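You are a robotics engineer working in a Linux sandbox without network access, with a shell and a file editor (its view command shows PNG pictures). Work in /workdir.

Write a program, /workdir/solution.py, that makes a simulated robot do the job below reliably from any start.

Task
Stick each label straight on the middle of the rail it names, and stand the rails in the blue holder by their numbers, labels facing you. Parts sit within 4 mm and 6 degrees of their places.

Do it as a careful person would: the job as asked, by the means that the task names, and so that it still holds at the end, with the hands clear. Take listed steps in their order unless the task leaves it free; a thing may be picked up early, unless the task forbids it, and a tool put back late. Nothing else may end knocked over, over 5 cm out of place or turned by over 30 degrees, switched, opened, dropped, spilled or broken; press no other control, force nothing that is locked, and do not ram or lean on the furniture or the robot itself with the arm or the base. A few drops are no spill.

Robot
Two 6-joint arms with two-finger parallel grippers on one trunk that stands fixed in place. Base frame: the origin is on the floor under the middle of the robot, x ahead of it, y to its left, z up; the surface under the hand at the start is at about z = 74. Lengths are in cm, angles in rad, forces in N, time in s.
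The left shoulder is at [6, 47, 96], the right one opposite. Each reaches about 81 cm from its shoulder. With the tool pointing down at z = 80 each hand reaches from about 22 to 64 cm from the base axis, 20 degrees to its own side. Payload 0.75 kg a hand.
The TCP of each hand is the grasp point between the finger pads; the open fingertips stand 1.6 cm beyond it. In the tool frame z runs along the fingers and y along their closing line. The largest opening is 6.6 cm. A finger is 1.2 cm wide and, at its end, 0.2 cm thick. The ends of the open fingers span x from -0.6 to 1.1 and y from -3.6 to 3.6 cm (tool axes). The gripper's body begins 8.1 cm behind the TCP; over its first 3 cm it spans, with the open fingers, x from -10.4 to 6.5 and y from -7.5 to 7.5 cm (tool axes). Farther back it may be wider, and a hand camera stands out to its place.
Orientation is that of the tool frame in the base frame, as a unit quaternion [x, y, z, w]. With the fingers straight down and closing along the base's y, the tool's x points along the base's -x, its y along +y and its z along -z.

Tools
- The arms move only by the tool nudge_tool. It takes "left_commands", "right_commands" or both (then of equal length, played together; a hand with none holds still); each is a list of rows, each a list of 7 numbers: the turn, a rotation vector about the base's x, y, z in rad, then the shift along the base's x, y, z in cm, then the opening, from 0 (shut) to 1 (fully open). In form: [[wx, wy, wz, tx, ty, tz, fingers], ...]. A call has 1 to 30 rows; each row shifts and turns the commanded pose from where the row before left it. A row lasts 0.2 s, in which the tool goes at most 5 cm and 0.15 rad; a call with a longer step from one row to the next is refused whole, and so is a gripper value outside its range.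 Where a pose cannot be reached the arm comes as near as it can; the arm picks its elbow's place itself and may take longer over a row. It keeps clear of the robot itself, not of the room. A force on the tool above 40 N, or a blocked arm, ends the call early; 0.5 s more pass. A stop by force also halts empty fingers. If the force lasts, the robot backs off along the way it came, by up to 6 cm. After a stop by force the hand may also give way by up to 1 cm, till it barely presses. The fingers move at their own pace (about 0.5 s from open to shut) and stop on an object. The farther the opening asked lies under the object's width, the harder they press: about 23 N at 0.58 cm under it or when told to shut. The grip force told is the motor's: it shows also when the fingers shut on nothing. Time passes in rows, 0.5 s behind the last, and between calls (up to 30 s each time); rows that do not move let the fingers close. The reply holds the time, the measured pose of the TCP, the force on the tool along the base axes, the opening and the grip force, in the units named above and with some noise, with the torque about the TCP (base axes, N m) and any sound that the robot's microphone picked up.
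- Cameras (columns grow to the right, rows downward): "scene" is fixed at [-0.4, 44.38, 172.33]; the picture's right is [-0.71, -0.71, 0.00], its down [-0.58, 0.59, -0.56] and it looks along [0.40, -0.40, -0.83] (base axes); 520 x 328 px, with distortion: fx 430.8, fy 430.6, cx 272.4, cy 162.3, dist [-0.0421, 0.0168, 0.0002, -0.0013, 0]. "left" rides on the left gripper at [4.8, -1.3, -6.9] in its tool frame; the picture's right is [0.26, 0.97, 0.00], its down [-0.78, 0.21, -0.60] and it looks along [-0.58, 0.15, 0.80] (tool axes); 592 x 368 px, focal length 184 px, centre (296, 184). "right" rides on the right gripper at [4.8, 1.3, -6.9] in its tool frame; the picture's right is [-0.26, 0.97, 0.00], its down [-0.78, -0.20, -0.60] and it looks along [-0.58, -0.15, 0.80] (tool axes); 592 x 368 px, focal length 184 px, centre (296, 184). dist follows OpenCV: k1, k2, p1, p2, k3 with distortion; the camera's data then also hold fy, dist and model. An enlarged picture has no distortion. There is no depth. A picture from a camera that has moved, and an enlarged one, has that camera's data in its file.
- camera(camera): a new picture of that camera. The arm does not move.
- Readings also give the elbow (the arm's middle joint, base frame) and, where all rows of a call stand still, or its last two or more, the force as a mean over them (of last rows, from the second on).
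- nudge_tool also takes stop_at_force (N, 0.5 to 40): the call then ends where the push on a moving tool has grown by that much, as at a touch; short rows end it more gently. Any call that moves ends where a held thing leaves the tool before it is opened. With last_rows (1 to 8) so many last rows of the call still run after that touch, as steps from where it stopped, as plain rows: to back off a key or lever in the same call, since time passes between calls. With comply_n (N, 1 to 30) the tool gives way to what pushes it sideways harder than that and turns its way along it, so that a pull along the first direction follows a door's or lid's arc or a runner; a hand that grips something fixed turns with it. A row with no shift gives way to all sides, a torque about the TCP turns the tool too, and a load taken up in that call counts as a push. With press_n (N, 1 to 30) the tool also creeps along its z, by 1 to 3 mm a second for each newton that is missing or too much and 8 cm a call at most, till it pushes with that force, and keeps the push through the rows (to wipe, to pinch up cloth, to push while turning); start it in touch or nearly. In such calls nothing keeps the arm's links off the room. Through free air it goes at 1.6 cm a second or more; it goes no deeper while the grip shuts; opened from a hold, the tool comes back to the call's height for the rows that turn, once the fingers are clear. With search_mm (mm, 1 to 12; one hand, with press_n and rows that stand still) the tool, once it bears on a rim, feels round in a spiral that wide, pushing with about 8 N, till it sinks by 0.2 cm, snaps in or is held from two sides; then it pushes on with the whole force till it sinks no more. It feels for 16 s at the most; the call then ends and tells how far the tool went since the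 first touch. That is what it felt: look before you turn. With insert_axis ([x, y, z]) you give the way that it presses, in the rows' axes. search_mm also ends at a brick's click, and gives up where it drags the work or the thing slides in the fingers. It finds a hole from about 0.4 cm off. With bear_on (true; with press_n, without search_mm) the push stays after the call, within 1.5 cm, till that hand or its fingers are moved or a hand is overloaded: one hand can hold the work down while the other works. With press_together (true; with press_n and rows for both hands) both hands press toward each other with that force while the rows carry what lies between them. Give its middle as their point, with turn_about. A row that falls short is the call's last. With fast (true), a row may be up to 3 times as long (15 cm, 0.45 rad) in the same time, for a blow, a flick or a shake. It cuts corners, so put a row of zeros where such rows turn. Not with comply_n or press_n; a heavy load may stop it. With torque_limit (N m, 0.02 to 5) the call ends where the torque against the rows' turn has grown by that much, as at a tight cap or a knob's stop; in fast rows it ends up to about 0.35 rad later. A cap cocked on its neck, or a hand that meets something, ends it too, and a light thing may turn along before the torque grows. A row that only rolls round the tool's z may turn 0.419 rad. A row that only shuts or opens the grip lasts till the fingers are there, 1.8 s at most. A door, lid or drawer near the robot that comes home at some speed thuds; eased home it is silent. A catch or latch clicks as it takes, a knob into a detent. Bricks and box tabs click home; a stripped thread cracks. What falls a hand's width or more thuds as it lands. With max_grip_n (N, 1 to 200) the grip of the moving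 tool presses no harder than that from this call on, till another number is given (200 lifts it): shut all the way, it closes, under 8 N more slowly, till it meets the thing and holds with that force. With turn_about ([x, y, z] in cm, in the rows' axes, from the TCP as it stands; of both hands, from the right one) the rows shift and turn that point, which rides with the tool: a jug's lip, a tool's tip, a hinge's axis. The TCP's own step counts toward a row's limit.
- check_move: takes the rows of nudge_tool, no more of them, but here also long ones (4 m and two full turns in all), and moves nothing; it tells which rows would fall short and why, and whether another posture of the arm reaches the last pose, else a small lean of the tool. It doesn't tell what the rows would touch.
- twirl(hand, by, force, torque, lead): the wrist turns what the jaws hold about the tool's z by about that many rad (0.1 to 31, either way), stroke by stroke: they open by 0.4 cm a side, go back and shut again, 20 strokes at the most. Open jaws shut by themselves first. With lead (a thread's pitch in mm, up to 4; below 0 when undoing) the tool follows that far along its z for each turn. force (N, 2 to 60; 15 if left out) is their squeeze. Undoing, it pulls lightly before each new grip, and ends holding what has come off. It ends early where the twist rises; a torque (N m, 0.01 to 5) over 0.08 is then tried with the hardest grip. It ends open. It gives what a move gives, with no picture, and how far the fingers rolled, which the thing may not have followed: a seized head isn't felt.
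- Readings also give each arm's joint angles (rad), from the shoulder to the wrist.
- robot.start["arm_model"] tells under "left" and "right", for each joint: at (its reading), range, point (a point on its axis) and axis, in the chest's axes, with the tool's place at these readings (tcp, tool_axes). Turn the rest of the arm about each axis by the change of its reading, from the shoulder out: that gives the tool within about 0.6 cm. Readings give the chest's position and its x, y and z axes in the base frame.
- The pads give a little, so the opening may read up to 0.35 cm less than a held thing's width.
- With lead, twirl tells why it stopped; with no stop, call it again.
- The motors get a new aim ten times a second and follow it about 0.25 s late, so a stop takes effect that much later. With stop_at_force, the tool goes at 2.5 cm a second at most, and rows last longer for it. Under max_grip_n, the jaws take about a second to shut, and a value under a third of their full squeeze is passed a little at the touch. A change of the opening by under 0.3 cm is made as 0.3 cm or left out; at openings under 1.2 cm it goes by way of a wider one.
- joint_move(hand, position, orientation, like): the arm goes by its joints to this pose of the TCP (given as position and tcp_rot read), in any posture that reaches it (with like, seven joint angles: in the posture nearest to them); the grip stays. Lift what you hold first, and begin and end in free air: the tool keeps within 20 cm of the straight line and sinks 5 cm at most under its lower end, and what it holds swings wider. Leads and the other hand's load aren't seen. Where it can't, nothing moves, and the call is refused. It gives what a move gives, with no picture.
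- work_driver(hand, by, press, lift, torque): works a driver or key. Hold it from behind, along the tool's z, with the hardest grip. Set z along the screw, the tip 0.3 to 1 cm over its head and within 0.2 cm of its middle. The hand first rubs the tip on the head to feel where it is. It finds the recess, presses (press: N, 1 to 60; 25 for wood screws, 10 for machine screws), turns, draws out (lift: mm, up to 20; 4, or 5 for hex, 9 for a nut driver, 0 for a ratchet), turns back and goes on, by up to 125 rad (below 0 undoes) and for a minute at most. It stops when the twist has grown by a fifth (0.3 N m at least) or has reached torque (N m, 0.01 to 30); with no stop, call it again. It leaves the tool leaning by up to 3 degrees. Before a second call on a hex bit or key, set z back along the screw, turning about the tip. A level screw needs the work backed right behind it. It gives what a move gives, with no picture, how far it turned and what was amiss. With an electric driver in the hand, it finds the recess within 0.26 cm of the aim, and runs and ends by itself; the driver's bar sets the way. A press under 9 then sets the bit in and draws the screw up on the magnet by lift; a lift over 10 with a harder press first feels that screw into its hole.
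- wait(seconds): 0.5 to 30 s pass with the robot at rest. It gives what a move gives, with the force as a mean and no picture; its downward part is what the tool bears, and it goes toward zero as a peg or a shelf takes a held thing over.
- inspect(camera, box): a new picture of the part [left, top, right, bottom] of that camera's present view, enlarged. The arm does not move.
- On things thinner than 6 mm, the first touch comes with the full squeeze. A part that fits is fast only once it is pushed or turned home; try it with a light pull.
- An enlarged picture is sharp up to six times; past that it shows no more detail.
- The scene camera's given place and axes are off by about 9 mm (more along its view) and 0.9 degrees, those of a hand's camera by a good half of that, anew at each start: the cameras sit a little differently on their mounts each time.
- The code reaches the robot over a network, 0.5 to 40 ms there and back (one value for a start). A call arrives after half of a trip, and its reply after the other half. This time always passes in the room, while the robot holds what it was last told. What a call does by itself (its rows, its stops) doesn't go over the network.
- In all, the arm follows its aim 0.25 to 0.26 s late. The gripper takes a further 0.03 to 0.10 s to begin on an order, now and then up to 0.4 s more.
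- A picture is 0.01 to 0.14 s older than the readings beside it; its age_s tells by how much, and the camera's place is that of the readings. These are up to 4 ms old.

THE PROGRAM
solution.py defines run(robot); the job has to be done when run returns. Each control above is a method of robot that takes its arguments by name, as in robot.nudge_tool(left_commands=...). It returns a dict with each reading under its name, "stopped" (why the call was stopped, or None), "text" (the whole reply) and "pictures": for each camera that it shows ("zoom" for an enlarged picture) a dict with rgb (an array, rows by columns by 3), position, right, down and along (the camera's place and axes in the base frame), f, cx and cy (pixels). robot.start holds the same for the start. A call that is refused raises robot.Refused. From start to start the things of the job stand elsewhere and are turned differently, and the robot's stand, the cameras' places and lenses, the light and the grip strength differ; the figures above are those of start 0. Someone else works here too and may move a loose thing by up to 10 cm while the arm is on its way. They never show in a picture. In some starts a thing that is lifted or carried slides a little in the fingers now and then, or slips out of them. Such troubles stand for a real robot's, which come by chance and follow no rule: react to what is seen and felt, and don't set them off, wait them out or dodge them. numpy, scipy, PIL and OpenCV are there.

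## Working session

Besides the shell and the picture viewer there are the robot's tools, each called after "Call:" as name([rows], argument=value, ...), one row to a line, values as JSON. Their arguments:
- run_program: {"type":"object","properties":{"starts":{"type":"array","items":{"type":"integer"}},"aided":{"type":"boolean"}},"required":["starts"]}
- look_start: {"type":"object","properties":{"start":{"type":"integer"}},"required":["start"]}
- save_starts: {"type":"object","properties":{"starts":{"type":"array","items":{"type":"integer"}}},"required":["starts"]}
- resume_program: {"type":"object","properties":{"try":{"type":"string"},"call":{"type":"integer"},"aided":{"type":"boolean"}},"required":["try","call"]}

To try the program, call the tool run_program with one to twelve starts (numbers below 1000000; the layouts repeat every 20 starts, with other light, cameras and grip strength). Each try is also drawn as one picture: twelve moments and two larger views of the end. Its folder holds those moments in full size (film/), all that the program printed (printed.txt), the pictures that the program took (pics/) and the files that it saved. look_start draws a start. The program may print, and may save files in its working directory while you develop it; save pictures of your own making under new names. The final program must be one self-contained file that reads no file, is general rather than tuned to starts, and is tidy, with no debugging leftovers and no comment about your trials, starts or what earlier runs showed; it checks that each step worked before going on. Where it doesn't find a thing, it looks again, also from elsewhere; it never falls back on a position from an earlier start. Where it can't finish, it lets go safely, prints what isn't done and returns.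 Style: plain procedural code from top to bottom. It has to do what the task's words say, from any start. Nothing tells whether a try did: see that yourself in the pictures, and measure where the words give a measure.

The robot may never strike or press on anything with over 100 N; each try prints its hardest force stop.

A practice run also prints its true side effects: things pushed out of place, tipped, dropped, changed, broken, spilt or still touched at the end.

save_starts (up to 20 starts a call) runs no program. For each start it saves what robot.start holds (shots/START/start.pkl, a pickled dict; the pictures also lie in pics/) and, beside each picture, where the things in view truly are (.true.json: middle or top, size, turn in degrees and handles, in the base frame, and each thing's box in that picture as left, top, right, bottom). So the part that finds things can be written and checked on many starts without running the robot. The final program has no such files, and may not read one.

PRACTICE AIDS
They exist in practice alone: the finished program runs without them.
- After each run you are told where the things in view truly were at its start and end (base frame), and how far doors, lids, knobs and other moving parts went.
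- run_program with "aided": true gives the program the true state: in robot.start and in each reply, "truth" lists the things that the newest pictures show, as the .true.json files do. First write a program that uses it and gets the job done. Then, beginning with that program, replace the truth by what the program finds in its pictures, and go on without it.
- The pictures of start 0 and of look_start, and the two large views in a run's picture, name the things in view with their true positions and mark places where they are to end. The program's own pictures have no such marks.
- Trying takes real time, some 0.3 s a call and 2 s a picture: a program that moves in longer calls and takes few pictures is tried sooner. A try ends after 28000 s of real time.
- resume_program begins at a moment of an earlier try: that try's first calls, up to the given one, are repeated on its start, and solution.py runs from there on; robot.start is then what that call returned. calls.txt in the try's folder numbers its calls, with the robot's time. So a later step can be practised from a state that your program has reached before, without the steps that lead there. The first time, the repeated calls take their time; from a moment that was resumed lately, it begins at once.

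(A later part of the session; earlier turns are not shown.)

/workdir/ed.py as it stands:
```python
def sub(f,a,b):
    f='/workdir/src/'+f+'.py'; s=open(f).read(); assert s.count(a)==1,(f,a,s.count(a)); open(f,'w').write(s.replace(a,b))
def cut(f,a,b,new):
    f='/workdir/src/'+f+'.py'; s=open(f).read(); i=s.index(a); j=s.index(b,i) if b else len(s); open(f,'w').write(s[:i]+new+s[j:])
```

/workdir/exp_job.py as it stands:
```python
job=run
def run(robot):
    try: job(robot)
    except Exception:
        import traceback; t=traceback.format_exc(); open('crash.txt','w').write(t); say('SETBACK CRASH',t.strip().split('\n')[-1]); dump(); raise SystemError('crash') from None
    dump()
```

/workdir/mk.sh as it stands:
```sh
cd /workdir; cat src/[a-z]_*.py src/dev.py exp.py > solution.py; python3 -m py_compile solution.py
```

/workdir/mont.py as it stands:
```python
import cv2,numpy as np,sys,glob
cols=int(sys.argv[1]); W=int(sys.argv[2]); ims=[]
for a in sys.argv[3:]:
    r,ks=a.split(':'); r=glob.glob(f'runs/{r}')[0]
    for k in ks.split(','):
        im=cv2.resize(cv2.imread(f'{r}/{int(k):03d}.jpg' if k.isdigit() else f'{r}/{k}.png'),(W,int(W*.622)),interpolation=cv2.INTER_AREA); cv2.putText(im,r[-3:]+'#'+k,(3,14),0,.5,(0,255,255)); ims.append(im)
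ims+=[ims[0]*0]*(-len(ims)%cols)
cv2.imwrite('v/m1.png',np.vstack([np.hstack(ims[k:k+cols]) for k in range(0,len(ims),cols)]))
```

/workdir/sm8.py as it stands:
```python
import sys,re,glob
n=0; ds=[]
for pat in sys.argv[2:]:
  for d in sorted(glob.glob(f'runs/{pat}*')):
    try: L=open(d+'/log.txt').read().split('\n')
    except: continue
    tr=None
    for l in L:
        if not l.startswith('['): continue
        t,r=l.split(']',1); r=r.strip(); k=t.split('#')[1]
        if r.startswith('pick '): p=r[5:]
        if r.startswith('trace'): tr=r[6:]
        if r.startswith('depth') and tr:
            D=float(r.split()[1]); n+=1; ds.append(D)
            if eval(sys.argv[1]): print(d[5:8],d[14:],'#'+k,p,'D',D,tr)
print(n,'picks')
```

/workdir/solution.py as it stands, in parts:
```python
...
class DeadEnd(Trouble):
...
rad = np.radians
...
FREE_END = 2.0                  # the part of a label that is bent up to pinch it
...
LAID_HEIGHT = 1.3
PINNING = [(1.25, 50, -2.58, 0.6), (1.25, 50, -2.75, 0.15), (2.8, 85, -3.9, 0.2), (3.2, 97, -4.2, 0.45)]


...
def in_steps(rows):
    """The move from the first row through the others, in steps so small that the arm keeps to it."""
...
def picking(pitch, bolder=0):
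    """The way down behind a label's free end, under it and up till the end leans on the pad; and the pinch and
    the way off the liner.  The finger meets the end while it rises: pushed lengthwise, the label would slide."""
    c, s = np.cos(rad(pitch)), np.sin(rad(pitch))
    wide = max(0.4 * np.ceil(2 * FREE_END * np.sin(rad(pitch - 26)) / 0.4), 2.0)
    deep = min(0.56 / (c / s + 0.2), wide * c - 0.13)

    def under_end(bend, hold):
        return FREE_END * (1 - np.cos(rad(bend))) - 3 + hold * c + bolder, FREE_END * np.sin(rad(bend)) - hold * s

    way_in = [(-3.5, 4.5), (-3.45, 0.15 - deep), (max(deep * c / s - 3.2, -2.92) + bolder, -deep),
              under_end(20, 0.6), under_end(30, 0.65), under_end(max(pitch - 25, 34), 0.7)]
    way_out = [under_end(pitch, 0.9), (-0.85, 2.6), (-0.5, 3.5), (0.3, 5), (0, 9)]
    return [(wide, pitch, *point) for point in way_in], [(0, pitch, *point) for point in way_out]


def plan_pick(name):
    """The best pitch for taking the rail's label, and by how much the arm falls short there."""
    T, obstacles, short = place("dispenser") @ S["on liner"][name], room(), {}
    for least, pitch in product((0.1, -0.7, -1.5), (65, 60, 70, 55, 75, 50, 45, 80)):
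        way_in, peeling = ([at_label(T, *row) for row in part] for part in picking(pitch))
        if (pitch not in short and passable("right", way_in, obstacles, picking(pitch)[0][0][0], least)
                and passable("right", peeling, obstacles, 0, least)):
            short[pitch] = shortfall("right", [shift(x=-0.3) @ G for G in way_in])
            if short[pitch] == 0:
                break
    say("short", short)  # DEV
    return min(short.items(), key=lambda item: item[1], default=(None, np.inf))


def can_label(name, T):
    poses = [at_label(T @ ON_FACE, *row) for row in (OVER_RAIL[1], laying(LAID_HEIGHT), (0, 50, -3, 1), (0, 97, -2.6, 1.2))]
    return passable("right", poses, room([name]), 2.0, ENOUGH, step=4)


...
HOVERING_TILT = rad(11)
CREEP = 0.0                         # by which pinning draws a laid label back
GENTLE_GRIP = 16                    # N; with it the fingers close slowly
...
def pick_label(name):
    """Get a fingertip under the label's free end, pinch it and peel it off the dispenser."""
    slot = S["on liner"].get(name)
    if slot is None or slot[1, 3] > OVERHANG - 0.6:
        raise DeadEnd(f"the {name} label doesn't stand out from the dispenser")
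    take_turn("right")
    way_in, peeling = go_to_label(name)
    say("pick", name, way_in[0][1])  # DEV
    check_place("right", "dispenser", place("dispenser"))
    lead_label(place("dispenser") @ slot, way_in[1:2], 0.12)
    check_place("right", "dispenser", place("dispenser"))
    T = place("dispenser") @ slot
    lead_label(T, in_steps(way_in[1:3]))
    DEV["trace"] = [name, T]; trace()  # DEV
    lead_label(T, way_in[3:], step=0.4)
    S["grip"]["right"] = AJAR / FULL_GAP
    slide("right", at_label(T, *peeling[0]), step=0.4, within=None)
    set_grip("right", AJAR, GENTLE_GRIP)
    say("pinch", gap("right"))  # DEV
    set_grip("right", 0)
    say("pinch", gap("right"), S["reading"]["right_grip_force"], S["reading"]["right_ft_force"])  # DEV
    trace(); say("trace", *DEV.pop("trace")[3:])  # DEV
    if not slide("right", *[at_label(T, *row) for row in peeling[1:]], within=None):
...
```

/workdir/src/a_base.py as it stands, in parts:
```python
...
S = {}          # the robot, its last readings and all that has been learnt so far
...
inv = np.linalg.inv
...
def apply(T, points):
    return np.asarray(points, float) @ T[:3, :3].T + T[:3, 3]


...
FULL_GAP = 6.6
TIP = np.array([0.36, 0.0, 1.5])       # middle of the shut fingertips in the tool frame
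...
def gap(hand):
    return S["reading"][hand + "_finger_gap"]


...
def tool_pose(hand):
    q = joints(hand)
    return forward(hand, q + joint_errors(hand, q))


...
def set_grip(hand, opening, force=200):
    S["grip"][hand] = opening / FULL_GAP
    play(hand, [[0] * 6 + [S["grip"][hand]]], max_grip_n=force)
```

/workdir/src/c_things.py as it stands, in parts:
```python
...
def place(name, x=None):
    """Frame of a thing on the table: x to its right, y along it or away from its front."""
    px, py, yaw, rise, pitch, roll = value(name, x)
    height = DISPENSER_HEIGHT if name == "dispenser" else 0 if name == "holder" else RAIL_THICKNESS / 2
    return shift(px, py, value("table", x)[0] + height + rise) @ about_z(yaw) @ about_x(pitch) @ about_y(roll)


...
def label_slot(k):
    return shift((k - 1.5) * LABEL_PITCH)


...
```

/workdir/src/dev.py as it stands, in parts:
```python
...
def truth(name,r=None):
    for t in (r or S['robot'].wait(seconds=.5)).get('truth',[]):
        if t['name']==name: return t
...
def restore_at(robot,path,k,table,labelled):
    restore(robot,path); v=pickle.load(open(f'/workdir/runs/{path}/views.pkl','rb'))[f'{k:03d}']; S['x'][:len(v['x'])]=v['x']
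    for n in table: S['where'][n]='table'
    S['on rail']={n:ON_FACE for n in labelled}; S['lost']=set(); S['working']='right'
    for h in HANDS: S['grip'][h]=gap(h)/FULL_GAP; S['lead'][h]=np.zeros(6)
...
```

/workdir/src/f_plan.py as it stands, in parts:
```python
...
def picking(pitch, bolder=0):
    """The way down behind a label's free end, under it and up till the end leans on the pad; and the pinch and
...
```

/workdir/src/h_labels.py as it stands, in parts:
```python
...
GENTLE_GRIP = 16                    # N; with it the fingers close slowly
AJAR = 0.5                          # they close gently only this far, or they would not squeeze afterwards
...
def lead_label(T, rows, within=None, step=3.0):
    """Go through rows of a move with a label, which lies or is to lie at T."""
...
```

View /workdir/v/m1.png

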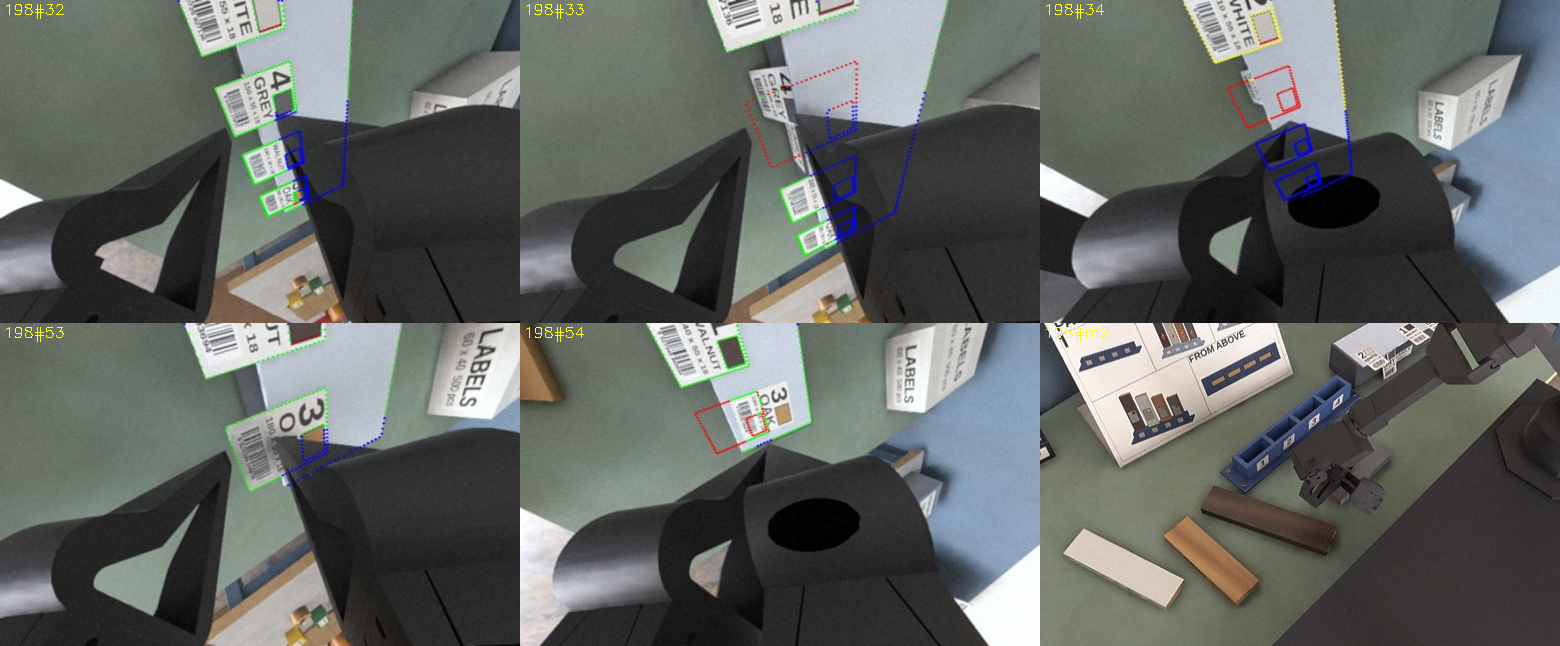

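```bash
cd /workdir && for a in "126_start198 oak" "120_start192 oak" "114_start198 oak" "126_start198 grey"; do set -- $a; grep -A4 "pick $2" runs/$1/log.txt | cut -c1-40 | tr '\n' ' '; t=$(grep "pick $2" runs/$1/log.txt | head -1 | sed 's/\[\([0-9]*\)s.*/\1/'); echo; awk -v t=$t '$2>=t-1 && $2<=t+15' runs/$1/calls.txt | sed 's/ s nudge_tool//' | tr '\n' ';'; echo; done
```

```text
[296s #51] pick oak 65 [296s #52] check dispenser [-0.12  0.14  [300s #53] check dispenser [ 0.08 -0.11  [307s #53] pinch 0.55 [308s #53] pinch 0.0 23.5 [4.2, -2.3, -2 
209 295.6;210 295.6 s camera;211 296.6;212 297.4;213 298.1;214 298.8;215 299.5;216 299.5 s camera;217 300.3;218 301.2;219 301.9;220 303.1;221 304.0;222 304.7;223 306.0;224 306.7;225 307.5;226 309.0;227 309.0 s camera;228 310.0 s wait;229 310.5 s inspect;
[357s #57] pick oak 70 [357s #58] check dispenser [ 0.02  0.05  [360s #59] check dispenser [ 0.01 -0.02  [367s #59] pinch 1.07 [368s #59] pinch 0.0 24.8 [6.1, -1.8, -1 
280 356.7;281 356.7 s camera;282 357.8;283 358.5;284 359.3;285 360.0;286 360.1 s camera;287 360.9;288 361.6;289 362.7;290 363.7;291 364.6;292 365.5;293 366.9;294 367.6;295 369.1;296 369.1 s camera;297 370.2 s wait;298 370.6 s inspect;299 371.4;
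[341s #58] pick oak 65 [341s #59] check dispenser [-0.02  0.01  [343s #60] check dispenser [0.01 0.03 0. [350s #60] pinch 1.06 [351s #60] pinch 0.0 23.5 [1.5, -1.5, -2 
263 340.8;264 340.8 s camera;265 341.9;266 342.6;267 342.6 s camera;268 343.4;269 344.1;270 344.8;271 345.9;272 346.9;273 347.8;274 349.2;275 350.4;276 351.1;277 352.7;278 352.7 s camera;279 353.7 s wait;280 354.2 s inspect;281 355.0;
[191s #31] pick grey 70 [191s #32] check dispenser [ 0.07 -0.1   [194s #33] check dispenser [ 0.01 -0.07  [201s #33] pinch 1.13 [202s #33] pinch 0.0 22.3 [6.2, -0.1, -3 
108 190.7;109 190.7 s camera;110 191.7;111 192.4;112 193.2;113 193.9;114 193.9 s camera;115 195.0;116 195.7;117 196.8;118 197.8;119 198.6;120 199.5;121 200.8;122 201.7;123 203.2;124 203.2 s camera;125 204.3 s wait;126 205.8;
```

```bash
cd /workdir && cat > exp_pk.py <<'EOF'
PK={'126_start198':(53,'oak',65,299,306),'120_start192':(59,'oak',70,359,366),'114_start198':(60,'oak',65,342,348)}
def setup(robot):
    global name,T,pitch,y0
    path=[p for p,c in PK.items() if c[3]-5<=robot.start['time']<=c[4]][0]; k,name,pitch=PK[path][:3]
    restore_at(robot,path,k,['oak','white','walnut'],[]); S['on liner']={n:label_slot(k) for n,k in (('white',0),('walnut',2),('oak',3))}; S['label in hand']=None
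    S['grip']['right']=picking(pitch)[0][0][0]/FULL_GAP; T=place('dispenser')@S['on liner'][name]; S['missed']={}
def tr(tag=''):
    t=truth(name+' rail label',S['reading']) or truth(name+' rail label'); tip=apply(inv(T)@tool_pose('right'),TIP-(0,gap('right')/2,0))
    print(tag,f"{100*(tip[1]+3):.0f},{100*tip[2]:.0f} g{gap('right'):.1f}"+(f"|{10*apply(inv(T),t['centre'])[1]:.0f},{10*(t['foot_top_z'][1]-81.6):.0f},{t['tilt']:.0f}" if t else ''),end=';')
    if DEV.get('zoom'):
        k=DEV['z']=DEV.get('z',0)+1; cv2.imwrite(f'z{k}.png',S['robot'].inspect(camera='right',box=[216,85,396,197])['pictures']['zoom']['rgb'][...,::-1])
EOF
cat exp_pk.py - > exp.py <<'EOF'
def run(robot):
    setup(robot); DEV['zoom']=1; tr()
    way_in,out=picking(pitch)
    for row in np.linspace(way_in[-1],(1.2,*out[0][1:]),5)[1:]: lead_label(T,[row]); tr()
    set_grip("right", AJAR, GENTLE_GRIP); tr()
    set_grip("right", 0); tr()
EOF
bash mk.sh
```

```text
(no output)
```

Call:
resume_program(try="126_start198", call=222, aided=true)

```text
start 198: the program ran to its end; ended at 313 s after 15 calls; force stops 0; side effects: lb label oak is still touched; picture: runs/129_start198/film.png
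truly, at the start (base frame, cm): walnut rail middle [36.2, -4.8, 74.9], turned 113.0 degrees; walnut rail label middle [43.7, -56.1, 81.6], turned -97.0 degrees; white rail middle [47.0, 19.1, 74.9], turned -73.0 degrees; white rail label middle [45.2, -44.2, 81.6], turned -97.0 degrees; oak rail middle [37.7, 7.7, 74.9], turned -89.0 degrees; oak rail label middle [43.0, -62.0, 81.6], turned -97.0 degrees; grey rail middle [31.3, -24.4, 74.9], turned 103.0 degrees; grey rail label middle [44.5, -50.1, 81.6], turned -97.0 degrees; labelling leaflet middle [71.3, -15.7, 87.3], turned -99.0 degrees; part label dispenser middle [48.2, -53.6, 77.7], turned -97.0 degrees
truly, at the end (base frame, cm): walnut rail middle [36.2, -4.8, 74.9], turned 113.0 degrees; walnut rail label middle [43.2, -56.0, 81.5], turned -99.0 degrees; white rail middle [47.0, 19.1, 74.9], turned -73.0 degrees; white rail label middle [45.1, -44.2, 81.5], turned -99.0 degrees; oak rail middle [32.2, -45.2, 74.9], turned 151.0 degrees; oak rail label middle [44.1, -62.2, 82.7], turned -98.0 degrees; grey rail middle [31.9, -23.9, 74.9], turned 0.0 degrees; part label dispenser middle [47.8, -53.7, 77.7], turned -99.0 degrees; label roll box middle [78.0, -69.0, 77.5], turned -85.0 degrees
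 72,66 g2.8|11,13,13; 101,82 g2.4|13,14,14; 125,93 g2.0|16,15,15; 149,105 g1.6|18,17,17; 136,100 g1.2|16,16,16; 184,123 g0.5|20,19,14; 216,141 g0.0|19,24,17;
```

Call:
resume_program(try="120_start192", call=292, aided=true)

```text
start 192: the program ran to its end; ended at 373 s after 15 calls; force stops 0; side effects: none; picture: runs/130_start192/film.png
truly, at the start (base frame, cm): walnut rail middle [32.8, 8.7, 74.9], turned -90.0 degrees; walnut rail label middle [45.3, -49.6, 81.6], turned -104.0 degrees; white rail middle [32.9, 30.7, 74.9], turned -104.0 degrees; white rail label middle [48.3, -38.0, 81.6], turned -104.0 degrees; oak rail middle [40.4, 16.8, 74.9], turned -93.0 degrees; oak rail label middle [43.8, -55.4, 81.6], turned -104.0 degrees; grey rail middle [26.6, -9.0, 74.9], turned 176.0 degrees; grey rail label middle [46.8, -43.8, 81.6], turned -104.0 degrees; labelling leaflet middle [70.6, -9.1, 87.3], turned -107.0 degrees; ribbon box middle [80.0, 29.0, 76.5], turned -100.0 degrees
truly, at the end (base frame, cm): walnut rail middle [32.8, 8.7, 74.9], turned -90.0 degrees; walnut rail label middle [45.3, -49.6, 81.5], turned -104.0 degrees; white rail middle [32.9, 30.7, 74.9], turned -104.0 degrees; white rail label middle [48.3, -38.0, 81.5], turned -104.0 degrees; oak rail middle [32.3, -12.1, 74.9], turned -165.0 degrees; oak rail label middle [46.0, -55.7, 81.5], turned -108.0 degrees; grey rail middle [47.1, -23.7, 82.3], turned -90.0 degrees; grey rail label middle [46.1, -23.7, 82.2], turned -90.0 degrees; part label dispenser middle [50.1, -47.7, 77.7], turned -104.0 degrees; label roll box middle [78.0, -59.0, 77.5], turned -85.0 degrees
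 147,109 g0.8|24,0,0; 77,86 g2.4|24,0,0; 127,99 g2.0|24,0,0; 146,106 g1.6|24,0,0; 176,110 g1.2|24,0,0; 193,116 g0.6|24,0,0; 229,129 g0.0|24,0,0;
```

Call:
resume_program(try="120_start192", call=291, aided=true)

```text
start 192: the program ran to its end; ended at 373 s after 15 calls; force stops 0; side effects: lb label oak is still touched; picture: runs/131_start192/film.png
truly, at the start (base frame, cm): walnut rail middle [32.8, 8.7, 74.9], turned -90.0 degrees; walnut rail label middle [45.3, -49.6, 81.6], turned -104.0 degrees; white rail middle [32.9, 30.7, 74.9], turned -104.0 degrees; white rail label middle [48.3, -38.0, 81.6], turned -104.0 degrees; oak rail middle [40.4, 16.8, 74.9], turned -93.0 degrees; oak rail label middle [43.8, -55.4, 81.6], turned -104.0 degrees; grey rail middle [26.6, -9.0, 74.9], turned 176.0 degrees; grey rail label middle [46.8, -43.8, 81.6], turned -104.0 degrees; labelling leaflet middle [70.6, -9.1, 87.3], turned -107.0 degrees; ribbon box middle [80.0, 29.0, 76.5], turned -100.0 degrees
truly, at the end (base frame, cm): walnut rail middle [32.8, 8.7, 74.9], turned -90.0 degrees; walnut rail label middle [45.4, -49.7, 81.5], turned -104.0 degrees; white rail middle [32.9, 30.7, 74.9], turned -104.0 degrees; white rail label middle [48.3, -38.0, 81.5], turned -104.0 degrees; oak rail middle [32.3, -12.1, 74.9], turned -165.0 degrees; oak rail label middle [44.8, -55.6, 82.6], turned -105.0 degrees; grey rail middle [47.1, -23.7, 82.3], turned -90.0 degrees; grey rail label middle [46.1, -23.7, 82.2], turned -90.0 degrees; part label dispenser middle [50.2, -47.8, 77.7], turned -104.0 degrees; label roll box middle [78.0, -59.0, 77.5], turned -85.0 degrees
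 78,67 g2.8|5,13,0; 112,96 g2.4|7,17,1; 163,115 g2.0|9,18,0; 118,80 g1.6|7,16,0; 138,90 g1.2|8,18,0; 170,101 g0.8|9,19,0; 198,115 g0.0|12,20,4;
```

Call:
resume_program(try="114_start198", call=273, aided=true)

```text
start 198: the program ran to its end; ended at 355 s after 15 calls; force stops 0; side effects: lb label oak is still touched; picture: runs/132_start198/film.png
truly, at the start (base frame, cm): walnut rail middle [36.2, -4.8, 74.9], turned 113.0 degrees; walnut rail label middle [43.7, -56.1, 81.6], turned -97.0 degrees; white rail middle [47.0, 19.1, 74.9], turned -73.0 degrees; white rail label middle [45.2, -44.2, 81.6], turned -97.0 degrees; oak rail middle [37.7, 7.7, 74.9], turned -89.0 degrees; oak rail label middle [43.0, -62.0, 81.6], turned -97.0 degrees; grey rail middle [31.3, -24.4, 74.9], turned 103.0 degrees; grey rail label middle [44.5, -50.1, 81.6], turned -97.0 degrees; labelling leaflet middle [71.3, -15.7, 87.3], turned -99.0 degrees; part label dispenser middle [48.2, -53.6, 77.7], turned -97.0 degrees
truly, at the end (base frame, cm): walnut rail middle [36.2, -4.8, 74.9], turned 113.0 degrees; walnut rail label middle [43.8, -56.2, 81.5], turned -97.0 degrees; white rail middle [47.0, 19.1, 74.9], turned -73.0 degrees; white rail label middle [45.2, -44.2, 81.5], turned -97.0 degrees; oak rail middle [31.8, -24.2, 74.9], turned -179.0 degrees; oak rail label middle [43.7, -62.2, 82.5], turned -98.0 degrees; grey rail middle [47.0, -33.8, 82.3], turned 90.0 degrees; grey rail label middle [46.1, -33.8, 82.4], turned -90.0 degrees; part label dispenser middle [48.3, -53.7, 77.7], turned -97.0 degrees; label roll box middle [78.0, -69.0, 77.5], turned -85.0 degrees
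 77,67 g2.8|6,12,0; 105,86 g2.4|7,15,0; 144,106 g2.0|9,17,0; 149,109 g1.6|9,18,0; 145,107 g1.2|9,17,0; 182,125 g0.6|13,20,0; 176,118 g0.0|12,18,1;
```

```bash
cd /workdir && python3 mont.py 5 330 129_*:z1,z3,z5,z6,z7 131_*:z1,z3,z5,z6,z7 132_*:z1,z3,z5,z6,z7
```

```text
(no output)
```

View /workdir/v/m1.png

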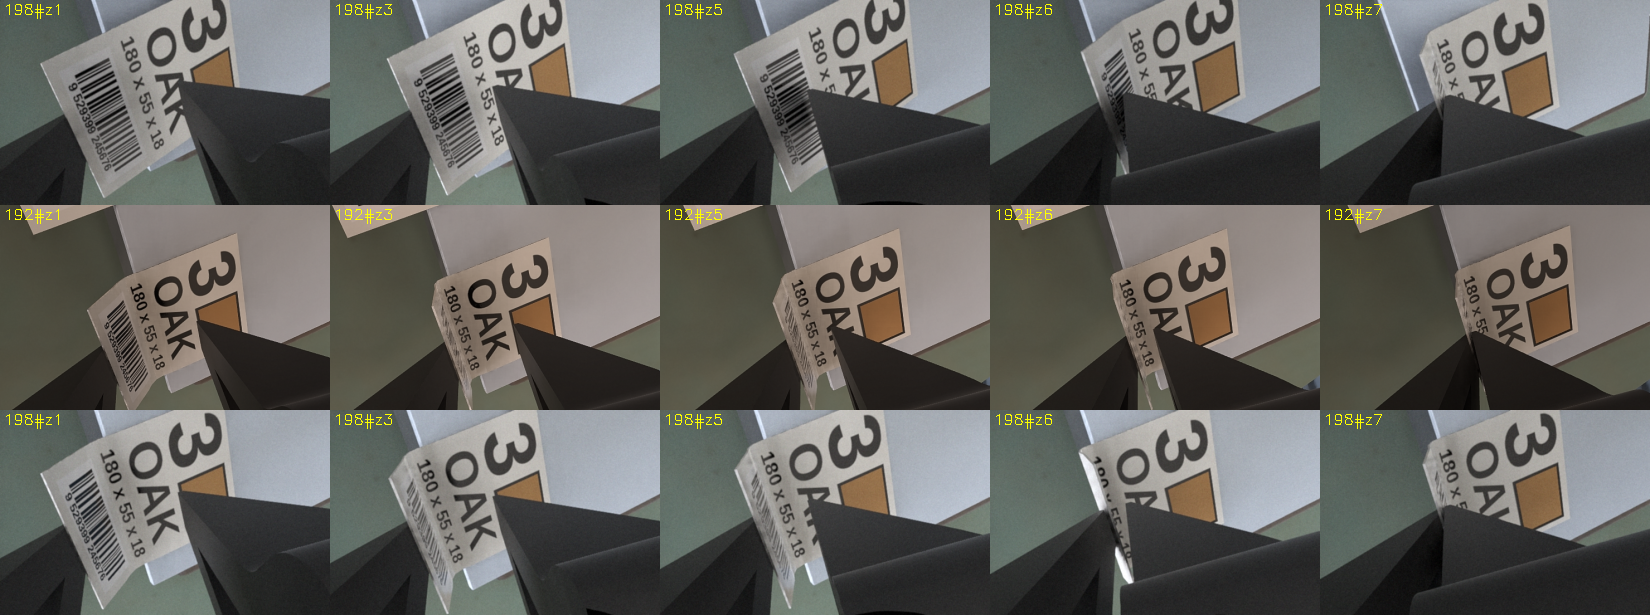

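```bash
cd /workdir && sed -i "s/^PK={/PK={'126_start198 ':(33,'grey',70,190,200),/; s/restore_at(robot,path,k,/restore_at(robot,path.strip(),k,/; s/(('white',0),/(('white',0),('grey',1),/" exp_pk.py && cat exp_pk.py - > exp.py <<'EOF'
def run(robot):
    setup(robot); tr()
EOF
bash mk.sh
```

```text
(no output)
```

Call:
resume_program(try="126_start198", call=110, aided=true)

```text
start 198: the program ran to its end; ended at 193 s after 2 calls; force stops 0; side effects: none; picture: runs/133_start198/film.png
truly, at the start (base frame, cm): walnut rail middle [36.2, -4.8, 74.9], turned 113.0 degrees; walnut rail label middle [43.7, -56.1, 81.6], turned -97.0 degrees; white rail middle [47.0, 19.1, 74.9], turned -73.0 degrees; white rail label middle [45.2, -44.2, 81.6], turned -97.0 degrees; oak rail middle [37.7, 7.7, 74.9], turned -89.0 degrees; oak rail label middle [43.0, -62.0, 81.6], turned -97.0 degrees; grey rail middle [31.3, -24.4, 74.9], turned 103.0 degrees; grey rail label middle [44.5, -50.1, 81.6], turned -97.0 degrees; labelling leaflet middle [71.3, -15.7, 87.3], turned -99.0 degrees; part label dispenser middle [48.2, -53.6, 77.7], turned -97.0 degrees
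truly, at the end (base frame, cm): walnut rail middle [36.2, -4.8, 74.9], turned 113.0 degrees; walnut rail label middle [43.7, -56.1, 81.6], turned -97.0 degrees; white rail middle [47.0, 19.1, 74.9], turned -73.0 degrees; white rail label middle [45.2, -44.2, 81.6], turned -97.0 degrees; oak rail middle [37.7, 7.7, 74.9], turned -89.0 degrees; oak rail label middle [43.0, -62.0, 81.6], turned -97.0 degrees; grey rail middle [31.9, -23.9, 74.9], turned 0.0 degrees; grey rail label middle [44.0, -49.4, 76.9], turned -91.0 degrees; part label dispenser middle [48.2, -53.6, 77.7], turned -97.0 degrees; label roll box middle [78.0, -69.0, 77.5], turned -85.0 degrees
 -81,-110 g2.8|-1,-18,75;
```

```bash
cd /workdir && cat > e2.py <<'EOF'
from ed import *
sub('f_plan','PINNING = [(1.25, 50, -2.58, 0.6), (1.25, 50, -2.75, 0.15), (2.8, 85, -3.9, 0.2), (3.2, 97, -4.2, 0.45)]\n','PINNING = [(1.25, 50, -2.6, 0.5), (2.8, 85, -3.8, 0.5), (3.2, 100, -4.2, 0.7)]\n')
sub('f_plan','(0, 97, -2.6, 1.2))','(0, 100, -2.6, 1.2))')
sub('f_plan','''    wide = max(0.4 * np.ceil(2 * FREE_END * np.sin(rad(pitch - 26)) / 0.4), 2.0)
''','''    wide, narrow = 3.6, 1.2
''')
cut('f_plan','    way_in = [(-3.5, 4.5)','def plan_pick','''    way_in = [(wide, -3.6, 4.5), (wide, -3.55, 0.3 - deep), (wide, max(deep * c / s - 3.2, -2.92) + bolder, -deep),
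              (wide, *under_end(20, 0.6)), (2.4, *under_end(max(pitch - 25, 34), 0.7)),
              (narrow, *np.subtract(under_end(pitch, 0.8), (s * narrow / 2, c * narrow / 2)))]
    way_out = [under_end(pitch, 0.8), (-0.85, 2.6), (-0.5, 3.5), (0.3, 5), (0, 9)]
    return [(opening, pitch, y, z) for opening, y, z in way_in], [(0, pitch, y, z) for y, z in way_out]


''')
cut('h_labels','    lead_label(T, way_in[3:], step=0.4)','    set_grip("right", AJAR, GENTLE_GRIP)','''    lead_label(T, way_in[3:4] + in_steps(way_in[3:]), step=0.4)
''')
sub('h_labels','way_in[1:2], 0.12)','way_in[1:2], 0.15)')
sub('h_labels','CREEP = 0.0   ','CREEP = 0.05  ')
EOF
python3 e2.py; cp exp_job.py exp.py; bash mk.sh; python3 -c "
import solution as s, numpy as np
for p in (50,65,75):
    w,o=s.picking(p); print(np.round(w[1:4]+s.in_steps(w[3:]),2)[:,[0,2,3]].tolist())"
```

```text
[[3.6, -3.55, -0.24], [3.6, -2.75, -0.54], [3.6, -2.49, 0.22], [3.2, -2.4, 0.34], [2.8, -2.3, 0.46], [2.4, -2.21, 0.58], [2.0, -2.22, 0.57], [1.6, -2.22, 0.55], [1.2, -2.23, 0.53]]
[[3.6, -3.55, -0.54], [3.6, -2.81, -0.84], [3.6, -2.63, 0.14], [3.2, -2.5, 0.31], [2.8, -2.37, 0.48], [2.4, -2.24, 0.65], [2.0, -2.17, 0.71], [1.6, -2.11, 0.77], [1.2, -2.05, 0.83]]
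[[3.6, -3.55, -0.5], [3.6, -2.92, -0.8], [3.6, -2.72, 0.1], [3.2, -2.52, 0.35], [2.8, -2.31, 0.61], [2.4, -2.1, 0.86], [2.0, -2.03, 0.91], [1.6, -1.96, 0.95], [1.2, -1.89, 1.0]]
```

Call:
run_program(starts=[120,126,127,131,196,145,192,198], aided=true)

```text
start 120: the program ran to its end; ended at 1267 s after 1020 calls; force stops 0; side effects: none; picture: runs/134_start120/film.png
truly, at the start (base frame, cm): walnut rail middle [40.4, 14.3, 74.9], turned -93.0 degrees; walnut rail label middle [30.7, -40.0, 81.6], turned -115.0 degrees; white rail middle [49.1, 38.4, 74.9], turned -83.0 degrees; white rail label middle [35.8, -29.1, 81.6], turned -115.0 degrees; oak rail middle [37.3, 25.0, 74.9], turned -81.0 degrees; oak rail label middle [28.2, -45.4, 81.6], turned -115.0 degrees; grey rail middle [33.8, -11.0, 74.9], turned -5.0 degrees; grey rail label middle [33.3, -34.6, 81.6], turned -115.0 degrees; labelling leaflet middle [67.5, -6.6, 87.3], turned -85.0 degrees; part label dispenser middle [35.8, -39.0, 77.7], turned -115.0 degrees; ribbon box middle [75.0, 34.0, 76.5], turned -100.0 degrees
truly, at the end (base frame, cm): walnut rail middle [42.1, 2.9, 86.8], turned 90.0 degrees; walnut rail label middle [41.1, 3.0, 86.9], turned -90.0 degrees; white rail middle [41.9, -4.4, 85.3], turned 90.0 degrees; white rail label middle [41.0, -4.4, 85.3], turned -90.0 degrees; oak rail middle [42.0, -11.5, 83.8], turned -90.0 degrees; oak rail label middle [41.0, -11.4, 83.6], turned -90.0 degrees; grey rail middle [42.0, -18.7, 82.3], turned 90.0 degrees; grey rail label middle [41.1, -18.6, 82.2], turned -90.0 degrees; part label dispenser middle [35.7, -39.0, 77.7], turned -115.0 degrees

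start 126: the program ran to its end; ended at 966 s after 859 calls; force stops 0; side effects: none; picture: runs/134_start126/film.png
truly, at the start (base frame, cm): walnut rail middle [36.2, 4.8, 74.9], turned -90.0 degrees; walnut rail label middle [29.6, -52.8, 81.6], turned -85.0 degrees; white rail middle [36.4, 28.5, 74.9], turned -61.0 degrees; white rail label middle [28.5, -40.8, 81.6], turned -85.0 degrees; oak rail middle [37.9, 14.4, 74.9], turned -82.0 degrees; oak rail label middle [30.2, -58.8, 81.6], turned -85.0 degrees; grey rail middle [29.2, -8.7, 74.9], turned -91.0 degrees; grey rail label middle [29.1, -46.8, 81.6], turned -85.0 degrees; labelling leaflet middle [64.7, -21.1, 87.3], turned -89.0 degrees; ribbon box middle [75.0, 24.0, 76.5], turned -100.0 degrees
truly, at the end (base frame, cm): walnut rail middle [42.0, -7.1, 86.8], turned -90.0 degrees; walnut rail label middle [41.1, -7.0, 86.6], turned -90.0 degrees; white rail middle [42.1, -14.5, 85.3], turned 90.0 degrees; white rail label middle [41.1, -14.5, 85.2], turned -90.0 degrees; oak rail middle [42.0, -21.6, 83.8], turned 91.0 degrees; oak rail label middle [41.0, -21.6, 83.9], turned -89.0 degrees; grey rail middle [42.1, -28.8, 82.3], turned -90.0 degrees; grey rail label middle [41.1, -28.8, 82.3], turned -90.0 degrees; part label dispenser middle [33.5, -49.4, 77.7], turned -85.0 degrees

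start 127: the program ran to its end; ended at 987 s after 885 calls; force stops 0; side effects: none; picture: runs/134_start127/film.png
truly, at the start (base frame, cm): walnut rail middle [42.7, -1.4, 74.9], turned -82.0 degrees; walnut rail label middle [47.3, -62.8, 81.6], turned -87.0 degrees; white rail middle [39.6, 23.9, 74.9], turned 5.0 degrees; white rail label middle [46.7, -50.8, 81.6], turned -87.0 degrees; oak rail middle [43.0, 7.5, 74.9], turned -90.0 degrees; oak rail label middle [47.6, -68.8, 81.6], turned -87.0 degrees; grey rail middle [32.5, -22.0, 74.9], turned 27.0 degrees; grey rail label middle [47.0, -56.8, 81.6], turned -87.0 degrees; labelling leaflet middle [76.0, -23.7, 87.3], turned -75.0 degrees
truly, at the end (base frame, cm): walnut rail middle [51.9, -12.3, 86.8], turned -90.0 degrees; walnut rail label middle [50.9, -12.2, 87.2], turned -90.0 degrees; white rail middle [51.9, -19.5, 85.3], turned 90.0 degrees; white rail label middle [51.0, -19.4, 85.3], turned -90.0 degrees; oak rail middle [52.0, -26.7, 83.8], turned -90.0 degrees; oak rail label middle [51.1, -26.8, 83.9], turned -90.0 degrees; grey rail middle [52.0, -33.7, 82.3], turned 90.0 degrees; grey rail label middle [51.0, -33.6, 82.3], turned -90.0 degrees; part label dispenser middle [51.3, -59.6, 77.7], turned -87.0 degrees

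start 131: the program ran to its end; ended at 1038 s after 975 calls; force stops 0; side effects: none; picture: runs/134_start131/film.png
truly, at the start (base frame, cm): walnut rail middle [32.2, -9.0, 74.9], turned -81.0 degrees; walnut rail label middle [31.0, -59.3, 81.6], turned -56.0 degrees; white rail middle [43.7, 18.5, 74.9], turned -44.0 degrees; white rail label middle [24.3, -49.3, 81.6], turned -56.0 degrees; oak rail middle [34.2, 1.4, 74.9], turned -100.0 degrees; oak rail label middle [34.3, -64.3, 81.6], turned -56.0 degrees; grey rail middle [27.2, -31.7, 74.9], turned -27.0 degrees; grey rail label middle [27.7, -54.3, 81.6], turned -56.0 degrees; labelling leaflet middle [69.2, -27.3, 87.3], turned -87.0 degrees; part label dispenser middle [32.8, -54.5, 77.7], turned -56.0 degrees
truly, at the end (base frame, cm): walnut rail middle [42.0, -17.3, 86.8], turned -90.0 degrees; walnut rail label middle [41.1, -16.9, 86.0], turned -90.0 degrees; white rail middle [42.0, -24.4, 85.3], turned -90.0 degrees; white rail label middle [41.1, -24.5, 85.4], turned -90.0 degrees; oak rail middle [42.0, -31.7, 83.8], turned -90.0 degrees; oak rail label middle [41.1, -31.6, 83.8], turned -90.0 degrees; grey rail middle [42.0, -38.8, 82.3], turned -90.0 degrees; grey rail label middle [41.1, -38.7, 82.2], turned -90.0 degrees; part label dispenser middle [36.1, -52.3, 77.7], turned -67.0 degrees
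Not done: the label was not seen true on the middle of the walnut rail.

start 196: the program ran to its end; ended at 969 s after 896 calls; force stops 0; side effects: none; picture: runs/134_start196/film.png
truly, at the start (base frame, cm): walnut rail middle [58.4, 13.7, 74.9], turned -86.0 degrees; walnut rail label middle [34.3, -45.8, 81.6], turned -82.0 degrees; white rail middle [37.7, 34.9, 74.9], turned -89.0 degrees; white rail label middle [32.6, -34.0, 81.6], turned -82.0 degrees; oak rail middle [33.9, 13.0, 74.9], turned -98.0 degrees; oak rail label middle [35.2, -51.8, 81.6], turned -82.0 degrees; grey rail middle [34.7, -19.8, 74.9], turned -96.0 degrees; grey rail label middle [33.5, -39.9, 81.6], turned -82.0 degrees; labelling leaflet middle [67.3, -20.5, 87.3], turned -72.0 degrees; part label dispenser middle [38.0, -42.3, 77.7], turned -82.0 degrees
truly, at the end (base frame, cm): walnut rail middle [30.2, -2.6, 74.9], turned -179.0 degrees; walnut rail label middle [37.1, -45.2, 81.5], turned -79.0 degrees; white rail middle [47.0, -4.3, 85.3], turned 90.0 degrees; white rail label middle [46.1, -3.9, 84.7], turned -90.0 degrees; oak rail middle [47.0, -11.6, 83.8], turned 90.0 degrees; oak rail label middle [46.0, -11.4, 83.7], turned -90.0 degrees; grey rail middle [47.0, -18.8, 82.3], turned -90.0 degrees; grey rail label middle [46.1, -18.8, 82.3], turned -90.0 degrees; part label dispenser middle [38.0, -42.3, 77.7], turned -82.0 degrees
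Not done: the label was not seen true on the middle of the white rail.
Not done: the walnut rail has no label.
Not done: the walnut rail is not in the holder.

start 145: the program ran to its end; ended at 1120 s after 993 calls; force stops 0; side effects: none; picture: runs/134_start145/film.png
truly, at the start (base frame, cm): walnut rail middle [29.4, 9.4, 74.9], turned -88.0 degrees; walnut rail label middle [29.9, -47.3, 81.6], turned -83.0 degrees; white rail middle [42.6, 31.5, 74.9], turned -116.0 degrees; white rail label middle [28.5, -35.3, 81.6], turned -83.0 degrees; oak rail middle [23.7, 17.0, 74.9], turned -91.0 degrees; oak rail label middle [30.6, -53.2, 81.6], turned -83.0 degrees; grey rail middle [26.9, -15.7, 74.9], turned -60.0 degrees; grey rail label middle [29.2, -41.3, 81.6], turned -83.0 degrees; labelling leaflet middle [65.6, -10.5, 87.3], turned -80.0 degrees; part label dispenser middle [33.6, -43.8, 77.7], turned -83.0 degrees
truly, at the end (base frame, cm): walnut rail middle [42.1, -2.1, 86.8], turned -90.0 degrees; walnut rail label middle [41.1, -2.2, 87.3], turned -90.0 degrees; white rail middle [42.0, -9.4, 85.3], turned -90.0 degrees; white rail label middle [41.0, -9.4, 85.3], turned -90.0 degrees; oak rail middle [42.0, -16.6, 83.8], turned 90.0 degrees; oak rail label middle [41.0, -16.6, 84.0], turned -90.0 degrees; grey rail middle [42.0, -23.9, 82.3], turned -90.0 degrees; grey rail label middle [41.1, -23.9, 82.4], turned -90.0 degrees; part label dispenser middle [33.5, -43.9, 77.7], turned -84.0 degrees
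Not done: the label was not seen true on the middle of the walnut rail.

start 192: the program ran to its end; ended at 827 s after 689 calls; force stops 0; side effects: none; picture: runs/134_start192/film.png
truly, at the start (base frame, cm): walnut rail middle [32.8, 8.7, 74.9], turned -90.0 degrees; walnut rail label middle [45.3, -49.6, 81.6], turned -104.0 degrees; white rail middle [32.9, 30.7, 74.9], turned -104.0 degrees; white rail label middle [48.3, -38.0, 81.6], turned -104.0 degrees; oak rail middle [40.4, 16.8, 74.9], turned -93.0 degrees; oak rail label middle [43.8, -55.4, 81.6], turned -104.0 degrees; grey rail middle [26.6, -9.0, 74.9], turned 176.0 degrees; grey rail label middle [46.8, -43.8, 81.6], turned -104.0 degrees; labelling leaflet middle [70.6, -9.1, 87.3], turned -107.0 degrees; ribbon box middle [80.0, 29.0, 76.5], turned -100.0 degrees
truly, at the end (base frame, cm): walnut rail middle [47.0, -2.3, 86.8], turned 90.0 degrees; walnut rail label middle [46.1, -2.3, 86.9], turned -90.0 degrees; white rail middle [46.9, -9.4, 85.3], turned 90.0 degrees; white rail label middle [46.0, -9.5, 85.2], turned -90.0 degrees; oak rail middle [47.1, -16.5, 83.8], turned 90.0 degrees; oak rail label middle [46.2, -16.4, 83.8], turned -90.0 degrees; grey rail middle [21.9, -6.0, 74.9], turned 174.0 degrees; grey rail label middle [46.8, -43.8, 81.5], turned -104.0 degrees; part label dispenser middle [50.1, -47.7, 77.7], turned -104.0 degrees
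Not done: the grey rail has no label.
Not done: the grey rail is not in the holder.

start 198: the program ran to its end; ended at 916 s after 816 calls; force stops 0; side effects: none; picture: runs/134_start198/film.png
truly, at the start (base frame, cm): walnut rail middle [36.2, -4.8, 74.9], turned 113.0 degrees; walnut rail label middle [43.7, -56.1, 81.6], turned -97.0 degrees; white rail middle [47.0, 19.1, 74.9], turned -73.0 degrees; white rail label middle [45.2, -44.2, 81.6], turned -97.0 degrees; oak rail middle [37.7, 7.7, 74.9], turned -89.0 degrees; oak rail label middle [43.0, -62.0, 81.6], turned -97.0 degrees; grey rail middle [31.3, -24.4, 74.9], turned 103.0 degrees; grey rail label middle [44.5, -50.1, 81.6], turned -97.0 degrees; labelling leaflet middle [71.3, -15.7, 87.3], turned -99.0 degrees; part label dispenser middle [48.2, -53.6, 77.7], turned -97.0 degrees
truly, at the end (base frame, cm): walnut rail middle [47.0, -12.3, 86.8], turned 90.0 degrees; walnut rail label middle [46.1, -12.2, 87.1], turned -90.0 degrees; white rail middle [47.1, -19.5, 85.3], turned -90.0 degrees; white rail label middle [46.1, -19.3, 85.3], turned -90.0 degrees; oak rail middle [47.0, -26.5, 83.8], turned -90.0 degrees; oak rail label middle [46.1, -26.6, 84.0], turned -90.0 degrees; grey rail middle [47.0, -33.9, 82.3], turned 90.0 degrees; grey rail label middle [46.1, -33.9, 82.4], turned -90.0 degrees; part label dispenser middle [48.2, -53.6, 77.7], turned -97.0 degrees
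```

```bash
cd /workdir; python3 sm7.py 134_; python3 sm8.py 'D>1.1 or D<0.4' 134_
```

```text
134_120 ND0 cR |#28gr75 a1 r-21 -2>-10 =-9,-9,-1 * cL #58 <oak is not where it was> cR |#63oa75 #66 <oak label stayed on dispenser> |#66oa75 a2 r-12 2>-16 =-9,-15,0 * cL |#95wh55 a5 r-5 7>-1 =-4,-1,1 cL * cL #130 <walnut rail is not in fingers> cL <left tool> #134 <left arm was stopped with walnut rail> cL |#142wa75 a4 r1 10>6 =-5,6,-0 cR *
134_126 ND0 cR |#28gr70 a2 r-7 19>1 =-3,1,-2 * cL <left tool> #56 <oak rail is not in fingers> |#57oa65 a4 #70 <oak rail is not where it was> r-29 20>8 =-4,9,-0 * cL |#89wh70 peel a1 r-0 8>-5 =2,-5,0 * cL |#132wa65 #135 <walnut label stayed on dispenser> |#135wa65 a4 r15 -14>-24 =-14,-24,-1 *
134_127 ND0 cR |#28gr65 a3 r9 1>-4 =-8,-4,-1 * cL cR |#62oa65 #65 <oak label stayed on dispenser> |#65oa65 peel a2 r-18 10>5 =7,6,-0 * cL #97 <white is not where it was> cL #98 <white is not where it was> cL |#103wh70 a3 r-20 1>-7 =-12,-6,-2 * cR |#133wa65 a2 #146 <walnut rail is not where it was> r-25 12>33 =-7,32,-1 *
134_131 ND1 cR #25 <grey is not where it was> cR |#30gr65 a2 r-5 -1>-8 =-16,-8,-1 * cR |#59oa65 a4 peelback a4 r-2 6>-4 =-10,-5,-0 * cL pushed pushed |#104wh70 a2 r10 10>8 =2,7,-1 cL * cR |#146wa65 a2 r1 12>-85 =-25,-84,-1 =-27,-85,-1 =-27,-83,-2 *
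134_145 ND1 cR |#28gr75 a2 r-1 16>9 =1,9,2 * cL |#57oa65 a5 r6 18>18 =-2,18,-1 * cL <left tool> #86 <left arm was stopped with white rail> cL #89 <white is not where it was> cL |#94wh70 a2 peelback a2 peelback a2 r14 25>-1 =-4,-2,-0 cR * cL |#147wa75 loose a7 r8 4>43 =-0,44,-2 =1,44,-1 =0,45,-1 cR *
134_192 ND2 cR #24 <grey is not where it was> #24 <no way to handle grey rail where it lies> cL |#31oa70 a2 r-11 -8>-5 =-8,-5,-0 * cL |#60wh65 a2 r-4 -3>-9 =5,-9,0 * cL |#91wa70 peel a3 r-4 20>8 =3,8,1 * #122 <no way to handle grey rail where it lies>
134_196 ND3 cR |#28gr75 a4 peelback a3 r12 19>-1 =-2,-1,-0 * cL |#65oa70 peel peel a2 r-1 -4>-6 H0.4 =-13,-6,0 * cL #103 <white is not where it was> cL |#108wh70 a2 r-8 10>-65 =-39,-64,-1 =-39,-64,-0 =-39,-61,-0 cR * cL |#150wa75 #153 <walnut label stayed on dispenser> |#153wa75 #156 <walnut label stayed on dispenser> |#156wa75 #159 <walnut label stayed on dispenser> #159 <walnut label doesn't stand out from disp>
134_198 ND0 cR |#28gr70 a4 r5 17>4 =-8,4,-0 * cR |#60oa65 a4 r1 16>13 =7,13,-1 * cL cR |#96wh65 a4 r-5 13>-3 =-18,-4,0 * cR |#133wa70 a4 r-12 16>26 =-5,25,-3 *
134 120 #66 oak 75 D -6.1 19,-94|0,0,0 23,10|0,5,0 44,40|1,11,0 65,65|6,0,0 84,87|6,0,0 99,92|6,0,0 112,106|6,0,0 112,98|6,0,0 171,115|6,0,0
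134 126 #135 walnut 65 D -5.76 15,-86|0,0,0 43,21|1,8,0 50,36|2,10,0 90,67|8,9,9 78,72|10,3,2 103,85|10,3,2 104,109|10,3,2 100,86|10,3,2 143,105|10,3,2
134 127 #65 oak 65 D -5.54 19,-86|0,0,0 5,-12|0,0,0 50,11|0,0,0 56,51|0,0,0 88,63|0,0,0 98,71|0,0,0 92,78|0,0,0 99,91|0,0,0 143,112|0,0,0
134 127 #106 white 70 D 0.38 21,-109|0,0,0 51,1|1,8,0 54,47|1,11,0 86,71|2,14,0 103,92|3,15,0 90,72|3,15,0 97,93|3,15,0 98,98|3,16,0 158,128|6,19,1
134 131 #107 white 70 D 0.33 20,-93|0,0,0 64,35|1,11,0 67,46|1,12,0 78,79|2,14,0 81,71|2,14,0 101,101|3,16,0 95,85|3,16,0 121,111|4,17,0 168,130|8,20,3
134 145 #150 walnut 75 D 1.15 4,-86|0,0,0 29,4|0,6,0 58,34|1,11,0 64,59|1,16,19 87,85|2,19,23 106,100|3,21,26 109,97|3,21,20 119,107|4,22,20 179,126|6,26,21
134 196 #153 walnut 75 D -6.13 18,-81|0,0,0 49,23|2,12,26 63,43|2,14,17 89,77|3,18,21 78,97|8,0,0 104,99|8,0,0 118,129|8,0,0 117,120|8,0,0 166,124|8,0,0
134 196 #156 walnut 75 D -5.94 12,-98|0,0,0 37,-7|1,8,22 52,35|2,13,24 81,63|4,16,16 93,82|12,1,2 115,102|12,1,2 111,92|12,1,2 106,101|12,1,2 169,121|12,1,2
134 196 #159 walnut 75 D -6.13 8,-88|0,0,0 24,8|1,6,0 54,43|2,13,15 80,63|2,16,20 86,92|8,0,0 122,101|8,0,0 115,97|8,0,0 108,107|8,0,0 158,129|8,0,0
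36 picks
```

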